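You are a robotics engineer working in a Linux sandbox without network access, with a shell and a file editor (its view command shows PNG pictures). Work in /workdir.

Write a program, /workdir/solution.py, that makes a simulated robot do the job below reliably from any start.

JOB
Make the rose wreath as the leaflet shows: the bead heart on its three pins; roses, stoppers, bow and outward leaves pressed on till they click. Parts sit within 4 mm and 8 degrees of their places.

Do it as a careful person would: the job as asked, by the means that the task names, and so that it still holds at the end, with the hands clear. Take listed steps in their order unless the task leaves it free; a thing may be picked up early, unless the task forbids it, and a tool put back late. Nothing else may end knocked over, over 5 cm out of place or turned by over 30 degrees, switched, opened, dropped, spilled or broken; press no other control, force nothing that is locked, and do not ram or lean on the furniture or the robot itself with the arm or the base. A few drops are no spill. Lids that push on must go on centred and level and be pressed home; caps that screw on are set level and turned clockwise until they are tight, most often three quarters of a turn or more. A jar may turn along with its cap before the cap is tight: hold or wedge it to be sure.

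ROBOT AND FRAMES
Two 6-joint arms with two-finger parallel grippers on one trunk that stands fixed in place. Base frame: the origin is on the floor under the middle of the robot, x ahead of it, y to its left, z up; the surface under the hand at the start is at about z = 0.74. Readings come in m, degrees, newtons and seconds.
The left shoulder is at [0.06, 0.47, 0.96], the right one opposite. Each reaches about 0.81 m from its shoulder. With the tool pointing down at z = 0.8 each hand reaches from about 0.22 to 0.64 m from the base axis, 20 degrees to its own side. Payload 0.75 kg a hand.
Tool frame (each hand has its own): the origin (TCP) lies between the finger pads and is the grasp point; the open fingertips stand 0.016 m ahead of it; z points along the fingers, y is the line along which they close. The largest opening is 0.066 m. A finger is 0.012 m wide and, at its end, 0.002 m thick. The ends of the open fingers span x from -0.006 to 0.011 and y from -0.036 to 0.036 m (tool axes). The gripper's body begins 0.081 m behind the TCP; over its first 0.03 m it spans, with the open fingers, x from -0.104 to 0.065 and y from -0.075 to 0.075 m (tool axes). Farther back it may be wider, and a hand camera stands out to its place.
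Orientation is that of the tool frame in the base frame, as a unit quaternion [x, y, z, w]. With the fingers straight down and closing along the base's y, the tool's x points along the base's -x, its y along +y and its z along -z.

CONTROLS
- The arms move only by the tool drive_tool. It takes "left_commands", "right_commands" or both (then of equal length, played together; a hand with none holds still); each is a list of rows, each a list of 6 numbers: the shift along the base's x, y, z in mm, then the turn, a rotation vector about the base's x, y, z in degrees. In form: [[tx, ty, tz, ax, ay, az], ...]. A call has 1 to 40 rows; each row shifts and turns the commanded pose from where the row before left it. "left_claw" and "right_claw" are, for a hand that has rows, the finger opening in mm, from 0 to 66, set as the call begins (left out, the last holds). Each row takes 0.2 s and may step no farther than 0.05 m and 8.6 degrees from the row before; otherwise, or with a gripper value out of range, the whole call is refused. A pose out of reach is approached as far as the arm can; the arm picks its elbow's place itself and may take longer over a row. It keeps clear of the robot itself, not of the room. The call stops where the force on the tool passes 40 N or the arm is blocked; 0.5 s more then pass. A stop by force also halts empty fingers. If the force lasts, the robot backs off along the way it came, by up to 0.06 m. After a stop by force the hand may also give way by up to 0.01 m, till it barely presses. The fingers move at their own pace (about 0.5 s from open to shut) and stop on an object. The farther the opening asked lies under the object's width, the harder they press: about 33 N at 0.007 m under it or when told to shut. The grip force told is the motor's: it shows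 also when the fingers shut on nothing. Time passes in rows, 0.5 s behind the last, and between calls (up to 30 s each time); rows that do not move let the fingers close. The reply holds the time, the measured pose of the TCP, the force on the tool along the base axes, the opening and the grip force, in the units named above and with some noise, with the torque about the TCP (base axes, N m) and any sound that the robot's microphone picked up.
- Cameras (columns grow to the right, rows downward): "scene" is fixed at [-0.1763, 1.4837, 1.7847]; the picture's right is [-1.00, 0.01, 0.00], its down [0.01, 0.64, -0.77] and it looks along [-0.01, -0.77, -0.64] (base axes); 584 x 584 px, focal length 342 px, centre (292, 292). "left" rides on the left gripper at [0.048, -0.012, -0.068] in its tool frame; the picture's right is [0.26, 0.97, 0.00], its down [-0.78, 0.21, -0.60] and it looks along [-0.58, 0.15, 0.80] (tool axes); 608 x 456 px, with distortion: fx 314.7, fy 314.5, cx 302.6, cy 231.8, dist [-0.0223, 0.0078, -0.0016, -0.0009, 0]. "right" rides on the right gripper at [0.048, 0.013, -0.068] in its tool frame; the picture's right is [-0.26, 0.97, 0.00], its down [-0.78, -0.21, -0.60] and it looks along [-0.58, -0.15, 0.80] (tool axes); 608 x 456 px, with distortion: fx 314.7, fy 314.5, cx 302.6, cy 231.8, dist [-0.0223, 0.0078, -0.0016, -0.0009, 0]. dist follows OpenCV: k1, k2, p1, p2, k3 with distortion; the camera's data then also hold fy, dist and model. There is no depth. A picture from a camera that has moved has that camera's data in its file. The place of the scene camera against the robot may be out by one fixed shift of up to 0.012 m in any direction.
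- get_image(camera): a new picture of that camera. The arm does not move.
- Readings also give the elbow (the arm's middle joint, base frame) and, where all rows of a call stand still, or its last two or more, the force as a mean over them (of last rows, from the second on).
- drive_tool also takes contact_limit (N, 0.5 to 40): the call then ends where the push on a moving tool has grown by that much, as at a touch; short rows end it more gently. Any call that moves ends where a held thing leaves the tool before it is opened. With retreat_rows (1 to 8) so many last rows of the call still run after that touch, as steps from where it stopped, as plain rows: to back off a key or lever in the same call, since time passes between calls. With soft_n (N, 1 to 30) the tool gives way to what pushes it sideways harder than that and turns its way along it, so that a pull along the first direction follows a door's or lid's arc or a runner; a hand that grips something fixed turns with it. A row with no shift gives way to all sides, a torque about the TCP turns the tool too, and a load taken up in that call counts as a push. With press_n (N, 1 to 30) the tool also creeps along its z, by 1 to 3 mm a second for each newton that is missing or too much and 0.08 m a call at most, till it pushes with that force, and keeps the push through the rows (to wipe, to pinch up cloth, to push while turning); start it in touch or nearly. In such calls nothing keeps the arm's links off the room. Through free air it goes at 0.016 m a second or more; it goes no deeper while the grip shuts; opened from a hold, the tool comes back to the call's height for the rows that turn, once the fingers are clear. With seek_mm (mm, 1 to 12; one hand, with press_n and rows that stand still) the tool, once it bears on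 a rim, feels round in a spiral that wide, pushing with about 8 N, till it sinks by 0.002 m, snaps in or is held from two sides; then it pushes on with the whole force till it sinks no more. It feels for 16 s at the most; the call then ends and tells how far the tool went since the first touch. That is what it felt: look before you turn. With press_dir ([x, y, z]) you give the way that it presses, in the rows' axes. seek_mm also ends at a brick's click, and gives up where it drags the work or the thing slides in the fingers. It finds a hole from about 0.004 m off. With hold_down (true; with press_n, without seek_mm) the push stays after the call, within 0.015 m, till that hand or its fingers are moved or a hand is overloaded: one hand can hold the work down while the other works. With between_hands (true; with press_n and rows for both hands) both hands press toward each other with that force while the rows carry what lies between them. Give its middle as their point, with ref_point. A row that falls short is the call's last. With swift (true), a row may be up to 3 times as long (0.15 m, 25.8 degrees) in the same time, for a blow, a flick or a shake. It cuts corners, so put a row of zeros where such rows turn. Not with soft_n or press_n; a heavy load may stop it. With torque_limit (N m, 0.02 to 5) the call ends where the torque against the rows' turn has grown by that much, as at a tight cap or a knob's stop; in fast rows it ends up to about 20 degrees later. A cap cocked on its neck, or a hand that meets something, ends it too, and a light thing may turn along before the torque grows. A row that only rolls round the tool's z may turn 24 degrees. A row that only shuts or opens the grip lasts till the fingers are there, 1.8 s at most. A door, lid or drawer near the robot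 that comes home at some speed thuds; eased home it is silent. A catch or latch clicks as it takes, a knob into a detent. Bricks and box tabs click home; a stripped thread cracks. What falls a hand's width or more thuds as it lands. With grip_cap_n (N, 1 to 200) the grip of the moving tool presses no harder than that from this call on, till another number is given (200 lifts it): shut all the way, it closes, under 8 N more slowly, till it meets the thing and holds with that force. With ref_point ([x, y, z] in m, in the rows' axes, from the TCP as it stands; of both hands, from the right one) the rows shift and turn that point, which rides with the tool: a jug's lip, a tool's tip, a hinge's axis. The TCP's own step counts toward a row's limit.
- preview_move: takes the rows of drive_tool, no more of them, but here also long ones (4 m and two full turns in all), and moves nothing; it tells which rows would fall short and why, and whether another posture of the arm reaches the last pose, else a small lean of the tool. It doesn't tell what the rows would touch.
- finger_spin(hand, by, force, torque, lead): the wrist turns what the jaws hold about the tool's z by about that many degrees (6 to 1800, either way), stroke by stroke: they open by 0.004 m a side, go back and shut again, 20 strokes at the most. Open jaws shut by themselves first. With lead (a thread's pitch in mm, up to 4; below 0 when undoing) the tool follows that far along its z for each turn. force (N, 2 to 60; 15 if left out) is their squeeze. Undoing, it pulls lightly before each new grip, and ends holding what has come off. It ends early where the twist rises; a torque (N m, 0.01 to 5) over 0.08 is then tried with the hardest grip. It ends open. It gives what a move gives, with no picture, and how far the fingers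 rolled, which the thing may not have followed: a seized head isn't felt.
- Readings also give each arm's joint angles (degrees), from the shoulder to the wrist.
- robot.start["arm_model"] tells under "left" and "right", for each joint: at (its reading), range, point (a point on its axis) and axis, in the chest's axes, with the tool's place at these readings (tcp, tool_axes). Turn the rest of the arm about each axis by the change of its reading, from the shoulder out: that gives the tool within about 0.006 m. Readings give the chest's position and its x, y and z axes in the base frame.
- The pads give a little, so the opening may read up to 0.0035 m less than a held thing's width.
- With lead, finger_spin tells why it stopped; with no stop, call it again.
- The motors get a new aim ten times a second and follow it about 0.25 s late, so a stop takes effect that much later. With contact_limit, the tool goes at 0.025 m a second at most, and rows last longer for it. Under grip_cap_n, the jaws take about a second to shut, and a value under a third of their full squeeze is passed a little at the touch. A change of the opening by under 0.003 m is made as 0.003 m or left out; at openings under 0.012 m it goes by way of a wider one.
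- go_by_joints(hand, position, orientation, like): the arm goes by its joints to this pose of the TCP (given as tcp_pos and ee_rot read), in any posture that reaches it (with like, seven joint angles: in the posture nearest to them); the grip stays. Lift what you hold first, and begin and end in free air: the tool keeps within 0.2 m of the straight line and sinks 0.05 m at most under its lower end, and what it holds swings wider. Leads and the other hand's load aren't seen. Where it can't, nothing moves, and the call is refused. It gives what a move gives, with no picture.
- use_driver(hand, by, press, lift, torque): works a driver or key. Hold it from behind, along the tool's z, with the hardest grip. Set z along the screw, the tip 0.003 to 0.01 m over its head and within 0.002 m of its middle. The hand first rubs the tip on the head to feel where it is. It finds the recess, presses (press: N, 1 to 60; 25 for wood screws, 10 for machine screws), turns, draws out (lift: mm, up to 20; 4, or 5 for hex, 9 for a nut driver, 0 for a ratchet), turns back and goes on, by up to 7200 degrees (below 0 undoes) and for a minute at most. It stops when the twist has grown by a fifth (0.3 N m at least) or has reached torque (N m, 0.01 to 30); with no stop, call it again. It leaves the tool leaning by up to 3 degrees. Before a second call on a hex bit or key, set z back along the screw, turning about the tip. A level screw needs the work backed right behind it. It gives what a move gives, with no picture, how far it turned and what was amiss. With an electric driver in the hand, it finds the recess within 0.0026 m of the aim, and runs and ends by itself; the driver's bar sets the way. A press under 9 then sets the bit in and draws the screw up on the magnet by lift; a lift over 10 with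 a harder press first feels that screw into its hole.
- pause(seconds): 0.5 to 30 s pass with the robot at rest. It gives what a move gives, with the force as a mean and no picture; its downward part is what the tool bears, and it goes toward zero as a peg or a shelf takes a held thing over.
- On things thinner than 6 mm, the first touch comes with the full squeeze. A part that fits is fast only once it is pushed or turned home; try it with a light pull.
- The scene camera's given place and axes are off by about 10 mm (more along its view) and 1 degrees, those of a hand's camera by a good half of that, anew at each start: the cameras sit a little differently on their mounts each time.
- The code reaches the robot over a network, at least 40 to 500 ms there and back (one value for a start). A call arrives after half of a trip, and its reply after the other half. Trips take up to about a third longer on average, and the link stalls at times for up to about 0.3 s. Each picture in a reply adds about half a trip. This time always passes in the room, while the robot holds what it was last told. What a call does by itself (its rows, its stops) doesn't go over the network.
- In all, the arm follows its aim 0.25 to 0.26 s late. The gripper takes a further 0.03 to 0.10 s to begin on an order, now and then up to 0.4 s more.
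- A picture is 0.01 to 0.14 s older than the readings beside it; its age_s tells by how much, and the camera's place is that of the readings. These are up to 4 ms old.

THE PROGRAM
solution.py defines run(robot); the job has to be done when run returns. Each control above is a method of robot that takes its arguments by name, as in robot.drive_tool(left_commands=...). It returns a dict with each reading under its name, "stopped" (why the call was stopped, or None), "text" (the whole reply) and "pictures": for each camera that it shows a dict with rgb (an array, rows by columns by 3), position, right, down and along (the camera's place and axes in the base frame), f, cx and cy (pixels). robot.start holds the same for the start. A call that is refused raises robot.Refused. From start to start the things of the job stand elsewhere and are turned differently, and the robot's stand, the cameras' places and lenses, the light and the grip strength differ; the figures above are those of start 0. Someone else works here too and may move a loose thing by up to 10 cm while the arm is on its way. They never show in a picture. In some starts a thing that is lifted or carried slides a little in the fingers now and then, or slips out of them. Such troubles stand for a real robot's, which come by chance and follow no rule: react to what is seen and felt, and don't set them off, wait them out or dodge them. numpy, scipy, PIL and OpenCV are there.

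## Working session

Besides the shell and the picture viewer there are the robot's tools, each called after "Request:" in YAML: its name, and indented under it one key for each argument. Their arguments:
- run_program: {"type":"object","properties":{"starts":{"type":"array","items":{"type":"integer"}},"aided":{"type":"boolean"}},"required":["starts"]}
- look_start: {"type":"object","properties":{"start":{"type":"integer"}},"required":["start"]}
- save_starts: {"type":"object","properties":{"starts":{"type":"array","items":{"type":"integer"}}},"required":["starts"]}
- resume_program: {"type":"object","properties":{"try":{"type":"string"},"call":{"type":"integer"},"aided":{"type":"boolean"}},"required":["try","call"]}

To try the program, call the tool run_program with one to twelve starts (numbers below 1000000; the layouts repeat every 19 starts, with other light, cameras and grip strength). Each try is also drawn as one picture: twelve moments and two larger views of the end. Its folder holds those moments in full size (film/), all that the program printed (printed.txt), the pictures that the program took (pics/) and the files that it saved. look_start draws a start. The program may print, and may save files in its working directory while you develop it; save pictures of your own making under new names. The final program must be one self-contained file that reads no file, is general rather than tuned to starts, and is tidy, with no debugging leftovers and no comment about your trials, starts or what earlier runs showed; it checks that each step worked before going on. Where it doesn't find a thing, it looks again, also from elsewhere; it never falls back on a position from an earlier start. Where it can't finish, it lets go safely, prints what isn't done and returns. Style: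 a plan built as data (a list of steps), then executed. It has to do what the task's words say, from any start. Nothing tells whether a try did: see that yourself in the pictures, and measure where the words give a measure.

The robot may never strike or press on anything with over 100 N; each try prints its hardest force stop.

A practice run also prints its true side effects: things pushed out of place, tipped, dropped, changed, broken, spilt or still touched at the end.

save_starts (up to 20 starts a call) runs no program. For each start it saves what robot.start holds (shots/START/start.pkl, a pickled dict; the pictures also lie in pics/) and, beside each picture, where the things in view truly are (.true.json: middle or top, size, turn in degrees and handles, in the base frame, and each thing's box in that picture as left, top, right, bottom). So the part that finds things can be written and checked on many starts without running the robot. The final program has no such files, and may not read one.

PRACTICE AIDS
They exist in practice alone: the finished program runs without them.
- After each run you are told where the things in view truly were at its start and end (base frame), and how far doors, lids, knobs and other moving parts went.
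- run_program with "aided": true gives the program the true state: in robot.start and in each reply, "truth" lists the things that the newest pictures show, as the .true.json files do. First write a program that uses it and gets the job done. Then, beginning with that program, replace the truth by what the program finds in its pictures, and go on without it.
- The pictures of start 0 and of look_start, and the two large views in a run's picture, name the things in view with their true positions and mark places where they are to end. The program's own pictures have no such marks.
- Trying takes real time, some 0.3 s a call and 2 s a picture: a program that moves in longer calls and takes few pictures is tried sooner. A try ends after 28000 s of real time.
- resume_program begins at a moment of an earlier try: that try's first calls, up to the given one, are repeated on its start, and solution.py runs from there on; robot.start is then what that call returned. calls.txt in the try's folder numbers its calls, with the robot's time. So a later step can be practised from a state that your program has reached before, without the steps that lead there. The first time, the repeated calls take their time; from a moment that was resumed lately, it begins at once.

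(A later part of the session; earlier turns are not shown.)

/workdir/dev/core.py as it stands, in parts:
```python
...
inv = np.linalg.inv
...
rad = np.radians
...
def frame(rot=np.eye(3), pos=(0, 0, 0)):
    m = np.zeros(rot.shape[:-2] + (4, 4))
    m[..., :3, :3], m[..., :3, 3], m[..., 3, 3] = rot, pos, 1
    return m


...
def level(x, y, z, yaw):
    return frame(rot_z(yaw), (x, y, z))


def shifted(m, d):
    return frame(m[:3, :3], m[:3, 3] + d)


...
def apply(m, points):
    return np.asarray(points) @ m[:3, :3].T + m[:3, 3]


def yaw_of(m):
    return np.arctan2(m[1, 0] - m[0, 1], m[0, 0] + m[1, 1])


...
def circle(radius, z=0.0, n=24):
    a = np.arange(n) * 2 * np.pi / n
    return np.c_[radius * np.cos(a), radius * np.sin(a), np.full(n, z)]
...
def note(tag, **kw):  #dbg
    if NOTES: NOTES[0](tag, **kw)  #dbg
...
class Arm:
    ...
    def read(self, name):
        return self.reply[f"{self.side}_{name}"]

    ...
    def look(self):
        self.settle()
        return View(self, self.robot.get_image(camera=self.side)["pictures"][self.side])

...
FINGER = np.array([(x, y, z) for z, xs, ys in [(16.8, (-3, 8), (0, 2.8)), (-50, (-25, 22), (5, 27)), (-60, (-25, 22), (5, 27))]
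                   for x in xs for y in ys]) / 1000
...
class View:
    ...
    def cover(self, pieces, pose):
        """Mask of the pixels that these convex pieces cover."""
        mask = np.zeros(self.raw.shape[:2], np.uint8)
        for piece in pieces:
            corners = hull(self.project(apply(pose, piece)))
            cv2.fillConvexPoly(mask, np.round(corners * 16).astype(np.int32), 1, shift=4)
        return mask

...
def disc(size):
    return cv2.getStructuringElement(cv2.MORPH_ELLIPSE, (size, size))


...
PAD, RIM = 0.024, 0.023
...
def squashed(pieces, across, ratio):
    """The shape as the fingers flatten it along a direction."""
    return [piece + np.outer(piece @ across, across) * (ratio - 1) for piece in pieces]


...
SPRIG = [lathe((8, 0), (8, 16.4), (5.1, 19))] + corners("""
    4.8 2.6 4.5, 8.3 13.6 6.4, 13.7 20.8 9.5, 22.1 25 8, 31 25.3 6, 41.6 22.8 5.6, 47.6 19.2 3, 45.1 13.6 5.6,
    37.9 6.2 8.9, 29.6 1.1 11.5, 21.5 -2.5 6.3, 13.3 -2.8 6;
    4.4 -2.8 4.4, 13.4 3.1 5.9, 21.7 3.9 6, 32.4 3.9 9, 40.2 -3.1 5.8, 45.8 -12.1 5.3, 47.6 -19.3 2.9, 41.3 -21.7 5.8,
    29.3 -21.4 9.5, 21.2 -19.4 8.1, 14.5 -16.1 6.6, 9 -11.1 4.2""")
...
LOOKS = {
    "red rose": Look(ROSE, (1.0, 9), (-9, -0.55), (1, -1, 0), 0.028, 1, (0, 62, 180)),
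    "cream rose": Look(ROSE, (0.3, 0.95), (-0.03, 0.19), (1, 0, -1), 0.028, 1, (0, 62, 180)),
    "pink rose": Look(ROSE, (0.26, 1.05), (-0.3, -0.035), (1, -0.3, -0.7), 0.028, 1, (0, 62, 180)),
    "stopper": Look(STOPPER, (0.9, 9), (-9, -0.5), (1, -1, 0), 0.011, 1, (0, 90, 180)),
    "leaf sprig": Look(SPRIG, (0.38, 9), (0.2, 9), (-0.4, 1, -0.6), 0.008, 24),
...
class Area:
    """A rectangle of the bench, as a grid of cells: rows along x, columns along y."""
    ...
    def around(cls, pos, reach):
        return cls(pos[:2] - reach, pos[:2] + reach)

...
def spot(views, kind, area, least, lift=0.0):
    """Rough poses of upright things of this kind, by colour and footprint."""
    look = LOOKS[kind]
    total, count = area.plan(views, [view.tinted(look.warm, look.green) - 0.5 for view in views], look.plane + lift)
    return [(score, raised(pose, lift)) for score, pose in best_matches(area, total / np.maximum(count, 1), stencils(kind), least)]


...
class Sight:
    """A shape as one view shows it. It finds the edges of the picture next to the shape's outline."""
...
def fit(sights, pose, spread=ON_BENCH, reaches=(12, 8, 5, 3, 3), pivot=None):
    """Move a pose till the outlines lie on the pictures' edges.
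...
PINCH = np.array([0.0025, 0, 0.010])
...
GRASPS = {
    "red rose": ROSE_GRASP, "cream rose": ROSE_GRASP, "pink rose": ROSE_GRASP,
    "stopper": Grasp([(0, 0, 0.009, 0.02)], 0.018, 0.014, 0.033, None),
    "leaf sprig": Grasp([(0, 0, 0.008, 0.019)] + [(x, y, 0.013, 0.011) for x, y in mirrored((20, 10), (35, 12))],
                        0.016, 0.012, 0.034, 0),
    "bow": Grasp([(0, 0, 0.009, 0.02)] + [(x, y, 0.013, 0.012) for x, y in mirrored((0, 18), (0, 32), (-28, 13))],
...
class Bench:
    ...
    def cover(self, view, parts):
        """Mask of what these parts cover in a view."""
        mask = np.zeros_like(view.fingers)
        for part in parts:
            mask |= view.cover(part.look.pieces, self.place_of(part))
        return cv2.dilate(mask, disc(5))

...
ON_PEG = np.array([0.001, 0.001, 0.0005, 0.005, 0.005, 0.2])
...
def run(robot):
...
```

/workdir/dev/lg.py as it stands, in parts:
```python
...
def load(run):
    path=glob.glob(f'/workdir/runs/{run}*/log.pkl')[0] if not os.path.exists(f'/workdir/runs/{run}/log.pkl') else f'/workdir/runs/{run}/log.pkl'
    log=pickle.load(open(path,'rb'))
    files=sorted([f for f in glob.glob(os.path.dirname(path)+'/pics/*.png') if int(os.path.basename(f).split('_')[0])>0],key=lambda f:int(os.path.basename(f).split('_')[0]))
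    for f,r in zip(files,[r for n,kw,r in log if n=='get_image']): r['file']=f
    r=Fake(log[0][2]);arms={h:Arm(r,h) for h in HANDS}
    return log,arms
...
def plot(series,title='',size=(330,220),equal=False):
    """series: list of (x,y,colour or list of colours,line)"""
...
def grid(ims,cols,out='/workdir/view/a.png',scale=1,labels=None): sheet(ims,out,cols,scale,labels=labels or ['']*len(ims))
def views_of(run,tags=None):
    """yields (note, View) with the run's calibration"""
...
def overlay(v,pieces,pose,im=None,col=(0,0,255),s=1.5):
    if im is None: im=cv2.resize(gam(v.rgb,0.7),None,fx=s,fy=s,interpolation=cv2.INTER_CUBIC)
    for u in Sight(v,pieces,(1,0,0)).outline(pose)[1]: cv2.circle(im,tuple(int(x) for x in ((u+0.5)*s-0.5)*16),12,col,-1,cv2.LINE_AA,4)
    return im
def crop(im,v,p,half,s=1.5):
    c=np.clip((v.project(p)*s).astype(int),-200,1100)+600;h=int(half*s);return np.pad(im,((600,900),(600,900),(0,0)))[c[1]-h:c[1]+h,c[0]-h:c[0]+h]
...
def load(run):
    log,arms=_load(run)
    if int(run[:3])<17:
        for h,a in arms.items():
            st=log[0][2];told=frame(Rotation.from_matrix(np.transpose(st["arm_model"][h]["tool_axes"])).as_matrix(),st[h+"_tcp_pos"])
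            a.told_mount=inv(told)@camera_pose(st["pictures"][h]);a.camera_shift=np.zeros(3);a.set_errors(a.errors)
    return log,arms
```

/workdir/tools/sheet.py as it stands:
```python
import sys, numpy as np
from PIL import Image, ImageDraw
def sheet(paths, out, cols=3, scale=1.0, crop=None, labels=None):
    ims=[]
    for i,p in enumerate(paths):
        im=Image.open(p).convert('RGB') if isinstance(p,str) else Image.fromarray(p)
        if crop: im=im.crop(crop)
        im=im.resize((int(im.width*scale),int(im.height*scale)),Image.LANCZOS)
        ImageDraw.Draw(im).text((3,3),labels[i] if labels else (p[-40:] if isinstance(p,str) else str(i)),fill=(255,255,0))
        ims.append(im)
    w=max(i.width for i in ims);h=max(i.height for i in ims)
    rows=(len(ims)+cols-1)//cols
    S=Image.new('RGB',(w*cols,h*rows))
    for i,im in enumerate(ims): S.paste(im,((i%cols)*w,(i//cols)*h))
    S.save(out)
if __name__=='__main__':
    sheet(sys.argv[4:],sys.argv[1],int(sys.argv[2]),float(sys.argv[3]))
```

```bash
cd /workdir && python3 dev/brief.py 019 | cut -c1-270; for s in 20 22 23 24 25 26 28 29 32 34 36 37; do echo "$s: $(grep -h 'Not done\|finished' runs/019_start$s/out.txt) | points $(grep -h '^   points' runs/019_start$s/out.txt | awk '{printf "%s ",$2}')"; done
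```

```text
== 019_start20 END cpu 44.058123669 wall 1387.1193387508392 calls 722
383 bead[0.0, 0.0] l [360. 331.] c6.4 l0.0 dabs0 watch4 
   dabs [1, 1, 1, 1, 1, 1, 1, 1, 1, 1, 1, 1, 1, 1, 1, 2, 1, 1, 1]
== 019_start22 END cpu 89.709458256 wall 1624.1106255054474 calls 919
140 red[30.0, 27.0] r [ 468. -360.] c2.7 l27.0 dabs0   the red rose is no longer where it was call 144 [(None, '', 0.06, [0.491, -0.37, 0.825])]
566 bead[0.0, 0.0] l [359. 413.] c8.76 l7.0 dabs0 watch1  the bead heart is not where the hand should hold it call 587 [(None, 'snap', 0.013, [0.364, -0.005, 0.84]), (None, 'snap', 0.0655, [0.401, -0.
619 bead[0.0, 0.0] l [363. 413.] c8.66 l7.0 dabs0 watch4 
   dabs [1, 1, 1, 3, 1, 1, 3, 2, 1, 2, 2, 1, 1, 3, 1, 2, 1, 1, 1]
== 019_start23 END cpu 108.2662038 wall 2010.5974924564362 calls 1056
161 red[30.0, 27.0] r [ 596. -280.] c2.13 l27.0 dabs7  
503 pink[27.0, 80.0] r [ 238. -194.] c5.09 l0.0 via dabs0   the pink rose is no longer where it was call 506 [(None, 'snap', 0.0601, [0.236, -0.196, 0.844])]
687 bead[0.0, 0.0] l [340. 417.] c8.53 l7.0 dabs0 watch1  the bead heart is not where the hand should hold it call 705 [(None, 'snap', 0.013, [0.351, -0.003, 0.842]), (None, 'snap', 0.0659, [0.385, -0
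737 bead[0.0, 0.0] l [339. 418.] c9.31 l7.0 dabs0 watch4 
   dabs [7, 1, 1, 3, 1, 2, 3, 2, 1, 1, 2, 1, 1, 1, 1, 1, 1, 1, 1]
== 019_start24 END cpu 171.665700109 wall 2417.410583972931 calls 1260
348 pink[-19.0, 28.0] l [ 300. -130.] c4.6 l22.0 dabs0   the pink rose is no longer where it was call 352 [(None, 'snap', 0.0604, [0.288, -0.103, 0.817])]
588 bead[0.0, 0.0] l [339. 421.] c8.97 l7.0 dabs0   the fingers did not close on the bead heart call 598 [(None, 'snap', 0.0256, [0.309, 0.501, 0.76])]
628 bead[0.0, 0.0] l [334. 423.] c9.97 l7.0 dabs0 watch1  the bead heart is not where the hand should hold it call 650 [(None, 'snap', 0.013, [0.362, -0.021, 0.838]), (None, 'snap', 0.066, [0.402, -0.
682 bead[0.0, 0.0] l [335. 422.] c10.85 l7.0 dabs0 watch4 
745 stopper[-46.0, 85.0] l [306. 254.] c0.44 l0.0 dabs18   the stopper did not go on its peg call 835 [(None, '', 0.0166, [0.334, 0.15, 0.799])]
866 stopper[-46.0, 85.0] l [586. 148.] c1.76 l10.0 dabs1   the fingers did not get down to the stopper call 909 [(None, 'snap', 0.033, [0.325, 0.243, 0.778])] the fingers did not get down to the stopper call 953 [(None, 'snap', 0.033, [0.323, 0.245, 0.775])]
982 stopper[-46.0, -85.0] r [ 532. -614.] c0.37 l0.0 dabs0   the stopper is no longer where it was call 986 [(None, 'snap', 0.033, [0.528, -0.614, 0.811])] the fingers did not get down to the stopper call 1242 [(None, 'snap', 0.0329, [0.359, 0.194, 0.772])] topper
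   dabs [1, 3, 1, 1, 1, 1, 1, 3, 1, 1, 1, 1, 18, 1]
== 019_start25 END cpu 47.342877041 wall 1314.2289412021637 calls 775
447 bead[0.0, 0.0] l [361. 402.] c8.4 l7.0 dabs0 watch4 
   dabs [1, 1, 1, 1, 1, 1, 1, 1, 2, 1, 1, 1, 1, 1, 1, 1, 1, 1, 4]
== 019_start26 END cpu 45.700580218 wall 1315.628220796585 calls 756
379 pink[78.0, -91.0] r [ 222. -370.] c2.57 l10.0 dabs1  1.0/1q0.2 1.1/0q0.2
448 bead[0.0, 0.0] l [341. 416.] c6.59 l0.0 dabs0 watch4 
   dabs [5, 1, 1, 2, 1, 1, 1, 1, 1, 1, 1, 1, 1, 1, 1, 1, 1, 1, 1]
== 019_start28 END cpu 43.134761286 wall 1323.2880532741547 calls 724
425 bead[0.0, 0.0] l [348. 421.] c8.9 l7.0 dabs0 watch4 
   dabs [3, 1, 3, 1, 1, 1, 1, 2, 2, 1, 1, 1, 1, 1, 1, 1, 1, 1, 2]
== 019_start29 END cpu 116.367321513 wall 1669.3871607780457 calls 945
202 cream[-61.0, 0.0] r [ 496. -232.] c0.13 l8.0 dabs0   the fingers did not close on the cream rose call 211 [(None, 'snap', 0.0, [0.496, -0.23, 0.776])]
239 cream[-61.0, 0.0] r [ 538. -208.] c0.1 l8.0 dabs0   the cream rose is no longer where it was call 243 [(None, 'snap', 0.0599, [0.527, -0.218, 0.817])] no cream rose is in sight and in reach call 271 [(None, 'snap', 0.0661, [0.231, 0.179, 1.024])]
354 cream[-61.0, 0.0] r [ 353. -204.] c0.2 l8.0 dabs1  0.1/0q0.2 0.2/0q0.2
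402 pink[-19.0, 28.0] r [ 500. -324.] c4.6 l16.0 dabs0   the pink rose is no longer where it was call 405 [(None, 'snap', 0.0603, [0.48, -0.327, 0.841])]
535 pink[78.0, -91.0] r [ 254. -236.] c0.96 l8.0 dabs3  3.2/2q0.2 3.1/2q0.2
614 pink[78.0, 91.0] l [229.  19.] c0.07 l0.0 dabs3  0.9/4q0.2 0.8/4q0.2
647 bead[0.0, 0.0] l [353. 406.] c8.86 l7.0 dabs0 watch4 
   dabs [2, 1, 1, 1, 1, 1, 1, 1, 1, 3, 3, 1, 1, 1, 1, 3, 1, 1, 1]
== 019_start32 END cpu 57.733084437 wall 1259.9252622127533 calls 755
417 bead[0.0, 0.0] l [352. 433.] c8.53 l7.0 dabs0 watch1  the bead heart is not where the hand should hold it call 433 [(None, 'snap', 0.0131, [0.346, -0.002, 0.836]), (None, 'snap', 0.0661, [0.388, -
465 bead[0.0, 0.0] l [354. 433.] c9.15 l7.0 dabs0 watch4 
   dabs [3, 1, 1, 2, 1, 1, 1, 1, 1, 1, 1, 1, 1, 1, 1, 1, 1, 1, 1]
== 019_start34 END cpu 58.963729381 wall 1431.5910789966583 calls 768
405 pink[78.0, 91.0] l [341. -74.] c1.46 l16.0 dabs0   the fingers did not get down to the pink rose call 414 [(None, 'snap', 0.0606, [0.346, -0.073, 0.782])]
479 bead[0.0, 0.0] l [341. 428.] c8.82 l7.0 dabs0 watch4 
   dabs [1, 1, 2, 1, 1, 1, 1, 1, 1, 1, 1, 1, 1, 1, 1, 1, 1, 1, 1]
== 019_start36 END cpu 78.222419913 wall 1469.846678495407 calls 794
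312 pink[27.0, 80.0] l [ 252. -154.] c2.76 l22.0 dabs0   the pink rose is no longer where it was call 316 [(None, 'snap', 0.0602, [0.252, -0.126, 0.815])]
437 pink[78.0, 91.0] l [ 252. -152.] c3.43 l22.0 dabs0   the pink rose is no longer where it was call 441 [(None, 'snap', 0.0605, [0.251, -0.126, 0.815])]
480 pink[78.0, 91.0] l [ 252. -152.] c3.43 l22.0 dabs1  1.3/0q0.0 2.3/0q0.0
505 bead[0.0, 0.0] l [330. 429.] c9.01 l7.0 dabs0 watch4 
   dabs [1, 1, 1, 1, 1, 1, 3, 1, 4, 1, 1, 1, 1, 1, 1, 1, 1, 1, 1]
== 019_start37 END cpu 78.634533197 wall 1469.7121465206146 calls 837
190 cream[82.0, -36.0] r [ 584. -356.] c2.83 l22.0 dabs0   the cream rose is no longer where it was call 195 [(None, 'snap', 0.0601, [0.557, -0.364, 0.817])]
223 cream[82.0, -36.0] r [ 660. -328.] c2.74 l22.0 dabs0   the cream rose is no longer where it was call 227 [(None, 'snap', 0.0601, [0.631, -0.339, 0.816])]
541 bead[0.0, 0.0] l [358. 407.] c8.59 l7.0 dabs0 watch4 
   dabs [1, 1, 4, 2, 2, 1, 1, 1, 1, 1, 1, 1, 1, 1, 1, 1, 1, 1, 1]
20: The wreath is finished. | points 7.92 2.05 0.36 0.24 1.76 
22: The wreath is finished. | points 0.19 1.45 1.07 0.23 1.79 
23: The wreath is finished. | points 0.13 2.72 0.66 0.94 1.56 
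24: Not done: 1 x stopper, 4 x leaf sprig, 1 x bow | points 
25: The wreath is finished. | points 0.5 1.19 0.65 0.4 2.56 
26: The wreath is finished. | points 0.42 5.75 1.39 0.43 1.73 
28: The wreath is finished. | points 0.36 0.15 1.2 2.23 2.24 
29: The wreath is finished. | points 4.21 0.83 0.35 0.91 0.66 
32: The wreath is finished. | points 0.24 0.21 0.09 0.92 4.12 
34: The wreath is finished. | points 0.48 0.23 0.08 0.35 2.22 
36: The wreath is finished. | points 0.31 0.94 4.34 0.41 0.5 
37: The wreath is finished. | points 0.13 0.28 0.7 1.37 3.06 
```

```bash
cd /workdir && cat > /tmp/t.py <<'E'
import re,glob
for f in sorted(glob.glob('runs/019*/out.txt')):
    T=open(f).read()
    for b in re.split(r'\n(?=(?:red rose|cream rose|pink rose|stopper|leaf sprig|bow|bead heart) \[)',T)[1:]:
        m=re.search(r'   points ([\d.]+)',b)
        if m and float(m[1])>4:
            print(f.split('/')[1]);print('\n'.join(l[:150] for l in b.split('\n') if not l.startswith(('END','The wr'))))
E
python3 /tmp/t.py | head -64
```

```text
019_start20
leaf sprig [140.7, 97.9] left from [571.66, 308.23] cost 3.73 lean 16.0 via None call 533
   inspect [-0.69, 0.2] 0.95 94
   at [-1.3, 1.36, -2.18] 0.6
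   shut [-0.29, 1.93, 0.07] [0.03, 0.01, 0.68] 0.75 w 10.9 g 28.3 grip [4.01, 0.55, 21.0]
   held [-0.01, -0.03, 0.18] [-0.0, -0.0, -0.0] q 0.76 0.8 22 w 10.9
   held [-0.01, -0.01, 0.08] [-0.0, -0.0, -0.0] q 0.74 0.78 22 w 10.9
   form [0.48, 0.01] -0.15 q 0.91 128
     near [0.97, -0.63, 21.77] rot [-0.1, -0.4, 0.2] F [-2.0, 2.6, 0.7] 
     in [0.48, 0.59, 7.88] rot [0.3, 0.1, 0.3] F [-4.6, 5.6, 1.2] 
     down [0.58, 0.31, 0.99] rot [0.3, 0.1, 0.1] F [-2.7, 3.7, 1.8] 
     press 4 [0.99, 0.41, -0.17] rot [-0.2, 0.3, 0.9] F [-0.1, 1.7, 6.5] snap
   form [-0.96, 0.01] -0.19 q 0.79 21
   points 7.92 [0.9, 0.79, 0.25] q 0.91 116
019_start26
leaf sprig [140.7, -97.9] left from [259.27, 148.19] cost 4.85 lean 27.0 via None call 609
   inspect [-1.42, -0.31] 0.88 104
   at [-0.71, -0.58, -0.75] 1
   shut [-2.82, -0.8, 0.19] [-0.02, 0.14, -1.59] 0.62 w 10.9 g 32.8 grip [5.98, 0.39, 20.78]
   held [-0.03, 0.05, 0.25] [-0.0, -0.0, 0.0] q 0.82 0.86 30 w 10.9
   held [-0.04, 0.07, 0.22] [-0.0, -0.0, 0.0] q 0.79 0.85 29 w 10.9
   form [3.67, 0.82] 0.66 q 0.77 124
     near [-0.16, -1.25, 22.77] rot [-0.3, -0.0, 0.1] F [-3.8, 5.2, 1.2] 
     in [0.51, 0.34, 8.04] rot [0.2, 0.3, 0.1] F [-4.6, 5.9, 1.6] 
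     down [1.34, -0.53, 3.03] rot [-0.1, 0.0, 0.2] F [1.0, -1.0, 0.9] 
     press 4 [0.47, -0.23, 1.13] rot [-0.3, 0.7, 0.5] F [-0.4, 1.2, 7.0] 
     press 8 [-0.02, 0.13, 0.02] rot [-0.9, 1.2, 1.1] F [4.0, -3.9, 8.4] snap
   form [-1.95, 0.63] 0.68 q 0.63 10
   points 5.75 [1.52, 0.79, 0.13] q 0.89 93
019_start29
leaf sprig [140.7, 97.9] left from [565.12, 539.01] cost 0.14 lean 0.0 via None call 760
   inspect [0.79, 0.76] 0.92 107
   at [0.97, 0.73, -0.45] 0.6
   shut [0.15, -0.38, -0.07] [0.07, 0.03, 0.95] 0.89 w 11.0 g 33.2 grip [1.88, -0.06, 21.24]
   held [0.04, -0.07, -0.35] [0.01, -0.12, 2.54] q 0.84 0.84 29 w 11.0
   held [0.01, -0.06, -0.16] [0.0, 0.19, 3.29] q 0.82 0.82 28 w 11.0
   form [-1.33, -0.06] -1.38 q 0.88 107
     near [-0.64, 0.8, 19.8] rot [0.3, -0.1, 0.2] F [-0.4, 0.7, 1.2] 
     in [-0.45, 0.49, 8.27] rot [0.5, -0.3, -0.0] F [-1.1, 1.6, 1.7] 
     down [-0.72, 0.55, 2.47] rot [0.4, -0.3, -0.1] F [-0.8, 0.6, 3.0] 
     press 4 [-0.31, 0.31, 1.55] rot [0.2, -0.6, -0.1] F [1.5, -0.6, 9.2] snap
   form [-0.75, -0.03] -1.45 q 0.84 50
   points 4.21 [0.69, 0.4, 0.03] q 0.95 112
019_start32
bow [-126.0, 0.0] right from [367.54, -130.04] cost 6.68 lean 0.0 via None call 709
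   inspect [0.36, 0.77] 0.93 254
   at [-0.48, 0.48, 1.3] 0.6
   shut [0.58, 1.28, 0.03] [0.0, -0.03, 0.87] 0.38 w 12.4 g 25.9 grip [0.01, -1.24, 27.7]
   held [-0.55, -0.04, 4.16] [0.01, 0.26, -1.59] q 0.52 0.52 98 w 11.3
   held [-0.11, 0.03, 1.25] [-0.0, 0.0, -0.01] q 0.5 0.64 104 w 11.5
   form [0.2, -0.3] -0.9 q 0.84 101
     near [2.47, 2.86, 25.29] rot [0.6, -0.1, -0.1] F [0.8, -0.3, 1.1] 
     near [-0.99, -1.38, 18.43] rot [-0.7, 0.3, -0.2] F [-0.7, -3.8, 0.9] 
     in [-0.64, -0.33, 15.32] rot [-0.6, 0.2, 0.2] F [-2.8, -7.2, 10.1] 
     more [-0.86, -0.67, 6.96] rot [-0.8, 0.3, 0.1] F [-1.4, -2.6, 4.9] 
     down [-1.35, -0.78, 5.86] rot [-0.8, 0.3, 0.1] F [-2.3, -5.7, 7.4] 
     press 4 [-1.56, -0.24, 4.95] rot [-0.7, 0.3, 0.2] F [-1.1, -1.4, 12.0] snap
   form [0.64, -0.34] -0.87 q 0.72 16
   points 4.12 [-1.04, -0.58, 0.68] q 0.92 278

019_start36
leaf sprig [39.3, 150.1] left from [232.17, 293.92] cost 1.38 lean 8.0 via None call 691
   inspect [-0.16, 0.51] 0.9 104
   at [-0.82, 0.46, 0.5] 1
```

```bash
cd /workdir && cat > /tmp/t.py <<'E'
import sys;sys.path.insert(0,'dev')
from lg import *
ims=[];labs=[]
for run,n0 in(('019_start20',533),('019_start26',609),('019_start29',760)):
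    V,arms,form=views_of(run,('hover','shut','carried','left'));V=[v for v in V if v.n>n0][:5]
    for v in V[:4]:
        t=v.note['tag']
        pose=v.note['pose'] if t in('hover','shut') else v.tool@v.note['grip']
        im=overlay(v,SPRIG,pose,s=1.5)
        ims.append(crop(im,v,apply(pose,(0.018,0,0.01)),110 if t!='hover' else 110,1.5));labs.append(f'{run[-2:]} {t}')
grid(ims,4,labels=labs)
E
python3 /tmp/t.py
```

```text
(no output)
```

View /workdir/view/a.png

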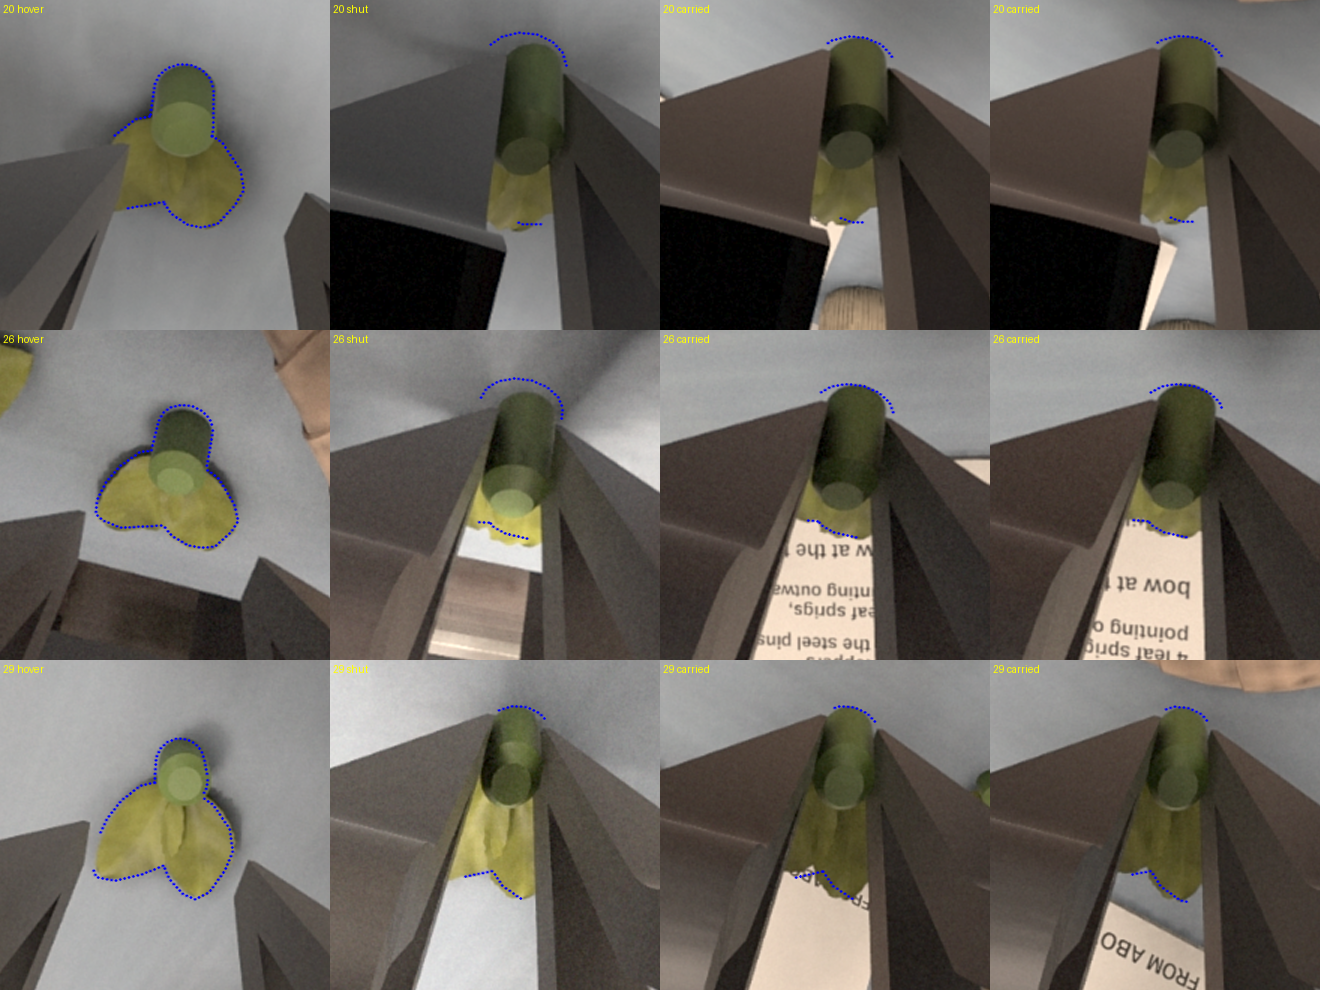

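```bash
cd /workdir && cat > /tmp/t.py <<'E'
import sys;sys.path.insert(0,'dev')
from lg import *
R=[]
for run in sorted(os.path.basename(p) for p in glob.glob('runs/019_*')):
    V,arms,form=views_of(run,('shut','carried','left'))
    T=open(f'runs/{run}/out.txt').read()
    import re
    forms=re.findall(r'   form \[.*?\] (\S+) q .*\n   points ([\d.]+)',T);k=0
    for i,v in enumerate(V):
        if v.note['tag']=='left':
            s=[u for u in V[:i] if u.note['tag']=='shut'][-1];c=V[i-1];kind=v.note['kind'];look=LOOKS[kind]
            g0=inv(s.tool)@s.note['pose'];g=c.note['grip']
            # pose on the peg: start from the tool's last pose
            fy=rad(float(forms[k][0]));k+=1
            seat=level(*form[:3,3],fy)@v.note['slot']
            m=spot([v],kind,Area.around(seat[:3,3],0.05),0.1,RIM)
            best=max((fit([Sight(v,look.pieces,look.mix)],shifted(seat,d),ON_PEG*(8,8,1,1,1,1)) for d in[(0,0,0),*circle(0.006,n=6),*circle(0.012,n=8)]),key=lambda r:r.quality)
            err=np.degrees(yaw_of(inv(seat)@best.pose))
            side=(apply(inv(s.note['pose'])@s.tool,PINCH))
            meas=np.degrees(yaw_of(inv(g0)@g))
            R.append((kind,side[1]*1e3,side[0]*1e3,meas,err,best.quality,float(forms[k-1][1]),g0[0,0],run))
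pickle.dump(R,open('/tmp/R.pkl','wb'))
L=[r for r in R if r[0]!='bow'];B=[r for r in R if r[0]=='bow']
grid([plot([([r[1] for r in L],[r[3]+r[4] for r in L],['red' if r[7]>0 else 'blue' for r in L])],'leaf: total turn vs sideways push',(440,300)),plot([([r[1] for r in L],[r[4] for r in L],['red' if r[7]>0 else 'blue' for r in L])],'leaf: final error vs push',(440,300)),plot([([r[2] for r in B],[r[3]+r[4] for r in B],'red'),([r[2] for r in B],[r[4] for r in B],'blue')],'bow: total (red), final (blue) vs push',(440,300))],3)
print(np.round([(r[4],r[6]) for r in L if abs(abs(r[4])-r[6])>1],1))
E
python3 /tmp/t.py
```

```text
[]
```

View /workdir/view/a.png

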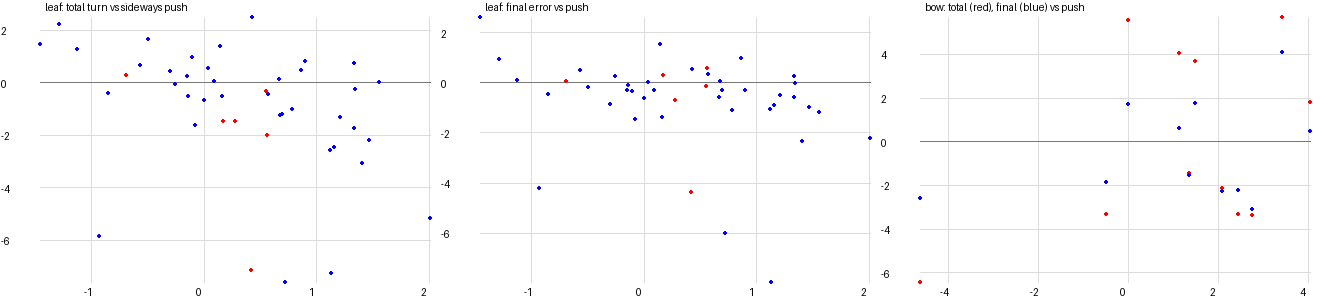

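```bash
cd /workdir && cat > /tmp/t.py <<'E'
import sys;sys.path.insert(0,'dev')
from lg import *
R=pickle.load(open('/tmp/R.pkl','rb'));D=[];k=0
for run in sorted(os.path.basename(p) for p in glob.glob('runs/019_*')):
    V,arms,form=views_of(run,('hover','shut','carried','left'))
    for i,v in enumerate(V):
        if v.note['tag']=='left':
            j=max(j for j in range(i) if V[j].note['tag']=='shut')
            D.append((R[k],V[j-1],V[j],V[j+1:i],v));k+=1
pickle.dump(D,open('/tmp/D.pkl','wb'))
ims=[];labs=[]
for r,h,s,C,l in D:
    if abs(r[4])>4 and r[8][-2:] in('36','32','29'):
        look=LOOKS[r[0]];print(r)
        for v in [h,s]+C[-2:]:
            pose=s.note['pose'] if v in(h,s) else v.tool@v.note['grip']
            ims.append(crop(overlay(v,look.pieces,pose,s=1.3),v,apply(pose,(0.018*(r[0]!='bow'),0,0.01)),125,1.3));labs.append(r[8][-2:]+' '+v.note['tag'])
grid(ims,4,labels=labs)
E
python3 /tmp/t.py | sed 's/np.float64//g' | cut -c1-200;  grep -A12 'call 691' runs/019_start36/out.txt | cut -c1-130
```

```text
('leaf sprig', (-0.9301096956736956), (-0.4392366712912925), (-1.633503067938971), (-4.1957319294212585), (0.9528773665237155), 4.21, (-0.9999909204345949), '019_start29')
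('bow', (-1.4670509235375595), (3.411209993895201), (1.590791690342504), (4.115582469854751), (0.9197305644061706), 4.12, (0.9664224518660656), '019_start32')
('leaf sprig', (0.41132914274678767), (-1.0738860744901104), (-2.810032903197957), (-4.351220455611343), (0.9440960188479719), 4.34, (0.992437481632686), '019_start36')
leaf sprig [39.3, 150.1] left from [232.17, 293.92] cost 1.38 lean 8.0 via None call 691
   inspect [-0.16, 0.51] 0.9 104
   at [-0.82, 0.46, 0.5] 1
   shut [-0.45, -0.17, 0.82] [-0.05, -0.45, -2.84] 0.57 w 10.6 g 33.2 grip [4.67, -0.17, 21.7]
   held [-0.43, 0.09, 1.84] [-0.0, 0.01, 0.01] q 0.78 0.86 185 w 10.6
   held [-0.53, 0.76, 2.18] [-0.0, 0.01, 0.04] q 0.56 0.67 187 w 10.6
   form [1.59, 0.02] -0.07 q 0.86 250
     near [0.04, 0.99, 20.87] rot [0.0, -0.2, -0.1] F [0.2, 0.0, 1.1] 
     in [-1.11, 0.72, 7.39] rot [0.3, -0.0, -0.0] F [-0.6, 0.2, 2.8] 
     down [-0.33, 0.38, 3.48] rot [0.4, -0.2, -0.2] F [-0.9, 0.8, 6.3] 
     press 4 [-0.42, 0.29, 2.68] rot [0.4, -0.2, -0.4] F [-0.2, 0.3, 7.6] snap
   form [-1.35, 0.75] 0.16 q 0.85 147
   points 4.34 [-0.1, -0.96, 0.18] q 0.94 146
```

View /workdir/view/a.png

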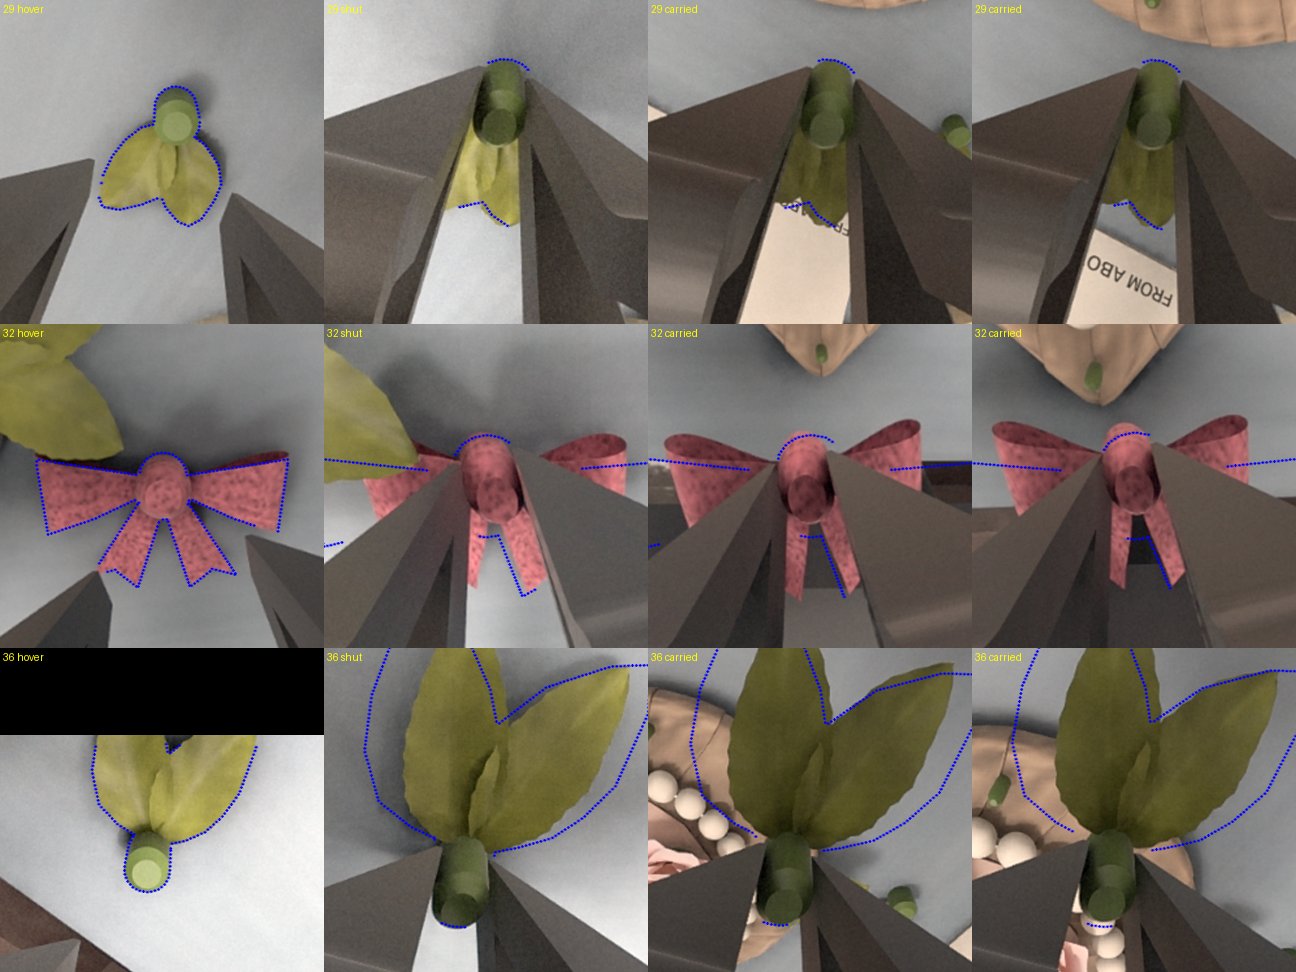

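```bash
cd /workdir && cat > /tmp/t.py <<'E'
import sys;sys.path.insert(0,'dev')
from lg import *
D=pickle.load(open('/tmp/D.pkl','rb'))
TH=np.arange(-12,12.1,1.5)
def curve(v,g0,kind,model,dil):
    look=LOOKS[kind];ratio=min((v.opening+0.0008)/GRASPS[kind].width,1);out=[]
    fingers=[(FINGER+(0,v.opening/2,0))*(1,s,1) for s in(1,-1)]
    v.hidden=cv2.dilate(v.cover(fingers,v.tool),disc(dil))
    s=Sight(v,look.pieces,look.mix)
    for th in TH:
        g=g0@level(0,0,0,rad(th))
        s.pieces=squashed(look.pieces,g[1,:3] if model==0 else g0[1,:3],ratio)
        r=fit([s],v.tool@g,np.array([0.002,0.0007,0.001,0.002,0.002,1e-4]),(8,5,3))
        out.append(r.quality)
    return np.array(out)
res=[]
for r,h,s,C,l in D:
    kind=r[0];g0=inv(s.tool)@s.note['pose'];g0=shifted(g0,(0,-g0[1,3],0));tot=r[3]+r[4]
    res.append((kind,tot,g0[0,0],r[4],[[curve(v,g0,kind,m,d) for v in[s]+C[-2:]] for m,d in((0,9),(1,9),(0,3))]))
pickle.dump(res,open('/tmp/res.pkl','wb'))
def est(c): w=np.exp((c-c.max())/0.025);return w@TH/w.sum()
ims=[]
for kind in('leaf sprig','bow'):
  for k in range(3):
    X=[x for x in res if x[0]==kind];tot=np.array([x[1] for x in X]);e=np.array([est(np.mean(x[4][k],0)) for x in X]);e0=np.array([est(x[4][k][0]) for x in X])
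    print(kind,k,'all views: std',(e-tot).std().round(2),'max',abs(e-tot).max().round(1),'shut only',(e0-tot).std().round(2),abs(e0-tot).max().round(1),'now',np.std([x[3] for x in X]).round(2))
    ims.append(plot([(tot,e,['red' if x[2]>0 else 'blue' for x in X])],f'{kind} model {k}',(400,280)))
grid(ims,3)
E
time python3 /tmp/t.py
```

```text
leaf sprig 0 all views: std 1.35 max 4.6 shut only 1.73 7.0 now 1.83
leaf sprig 1 all views: std 1.49 max 5.4 shut only 1.91 6.6 now 1.83
leaf sprig 2 all views: std 1.13 max 3.9 shut only 1.54 7.0 now 1.83
bow 0 all views: std 1.52 max 3.1 shut only 3.26 6.1 now 2.2
bow 1 all views: std 1.96 max 4.1 shut only 3.22 6.1 now 2.2
bow 2 all views: std 1.52 max 3.3 shut only 3.26 6.4 now 2.2
real	0m23.727s
user	0m23.690s
sys	0m0.192s
```

View /workdir/view/a.png

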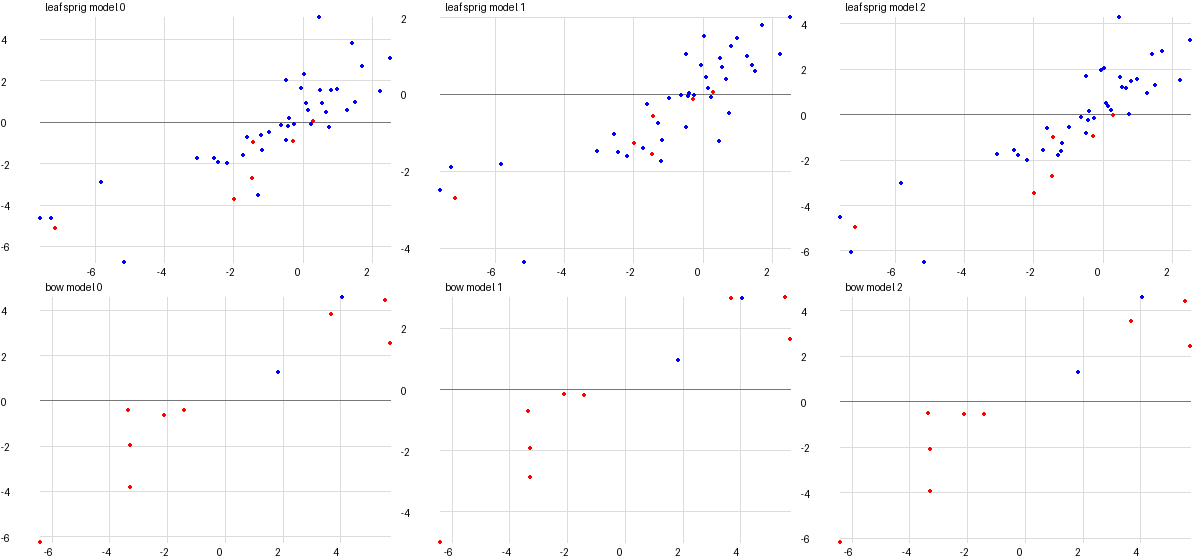

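```bash
cd /workdir && cat > /tmp/t2.py <<'E'
import sys;sys.path.insert(0,'dev')
from lg import *
D=pickle.load(open('/tmp/D.pkl','rb'))
TH=np.arange(-13.5,13.6,1.5)
def curve(v,g0,kind,dil,spread,dr):
    look=LOOKS[kind];ratio=min((v.opening+dr)/GRASPS[kind].width,1);out=[]
    fingers=[(FINGER+(0,v.opening/2,0))*(1,s,1) for s in(1,-1)]
    v.hidden=cv2.dilate(v.cover(fingers,v.tool),disc(dil))
    s=Sight(v,look.pieces,look.mix)
    for th in TH:
        g=g0@level(0,0,0,rad(th));s.pieces=squashed(look.pieces,g[1,:3],ratio)
        pivot=frame(np.eye(3),g[:3,3])
        r=fit([s],v.tool@g,spread,(8,5,3),v.tool@pivot)
        out.append(r.quality)
    return np.array(out)
def est(c,T): w=np.exp((c-c.max())/T);return w@TH/w.sum()
S=lambda x,y,z,r=1e-3:np.array([x,y,z,1e-3,r,1e-4])
for name,dil,spread,dr,last in(('a',9,S(.002,.0007,.001),.0008,0),('b',3,S(.002,.0007,.001),.0008,0),('c',3,S(.002,.0002,.002),.0008,0),('d',3,S(.001,.0002,.001),.0008,1),('e',5,S(.001,.0002,.001,0.02),.0008,1),('f',3,S(.001,.0002,.001),.0003,1),('g',3,S(.001,.0002,.001),.0013,1)):
    res=[]
    for r,h,s,C,l in D:
        kind=r[0];g0=inv(s.tool)@s.note['pose'];tot=r[3]+r[4]
        if last: g=C[-2].note['grip'];g0=frame(g0[:3,:3],g[:3,3])
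        g0=shifted(g0,(0,-g0[1,3],0))
        res.append((kind,tot,[curve(v,g0,kind,dil,spread,dr) for v in C[-2:]]))
    for kind in('leaf sprig','bow'):
        X=[x for x in res if x[0]==kind];tot=np.array([x[1] for x in X]);out=[]
        for T in(0.015,0.04):
          for f in(lambda c:np.mean(c,0),lambda c:c[0],lambda c:c[1]):
            e=np.array([est(f(x[2]),T) for x in X])-tot;out.append(f'{np.sqrt((e**2).mean()):.2f}/{abs(e).max():.1f}')
        print(name,kind[:4],*out,'q',np.mean([np.max(x[2],1) for x in X]).round(2))
E
time python3 /tmp/t2.py
```

```text
a leaf 1.34/4.7 1.49/5.0 1.23/4.0 1.39/3.9 1.51/4.3 1.32/4.1 q 0.85
a bow 1.04/1.9 1.03/1.9 1.50/4.2 1.21/2.6 1.07/1.9 1.55/4.1 q 0.69
b leaf 1.24/4.2 1.35/4.2 1.14/3.9 1.24/3.7 1.37/3.9 1.13/3.4 q 0.85
b bow 1.05/2.0 1.03/1.9 1.50/4.2 1.20/2.7 1.06/1.7 1.51/4.1 q 0.67
c leaf 1.25/3.4 1.34/3.8 1.15/3.4 1.34/3.7 1.46/4.3 1.21/3.3 q 0.85
c bow 1.16/2.8 0.99/1.9 1.49/4.2 1.30/3.3 1.07/2.0 1.50/4.1 q 0.64
d leaf 1.36/4.5 1.48/4.7 1.19/4.1 1.35/4.0 1.50/4.2 1.19/3.6 q 0.84
d bow 1.27/2.8 1.13/1.9 1.51/4.2 1.38/3.4 1.14/1.8 1.52/4.2 q 0.65
e leaf 1.66/6.3 1.81/6.9 1.56/5.9 1.64/5.5 1.76/5.8 1.56/5.4 q 0.86
e bow 1.23/2.7 1.08/1.9 1.50/4.2 1.32/3.3 1.09/1.7 1.44/4.1 q 0.67
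f leaf 1.58/3.2 1.61/3.7 1.56/3.1 1.61/3.7 1.68/3.8 1.55/3.7 q 0.78
f bow 1.39/3.0 1.22/2.7 1.41/3.1 1.34/3.2 1.17/2.4 1.38/3.4 q 0.66
g leaf 1.09/3.1 1.26/4.2 1.00/2.6 1.13/3.1 1.33/4.5 1.00/2.7 q 0.85
g bow 2.04/3.5 1.83/3.2 2.20/4.3 2.03/3.9 1.71/2.9 2.24/4.6 q 0.55
real	0m37.317s
user	0m37.338s
sys	0m0.172s
```

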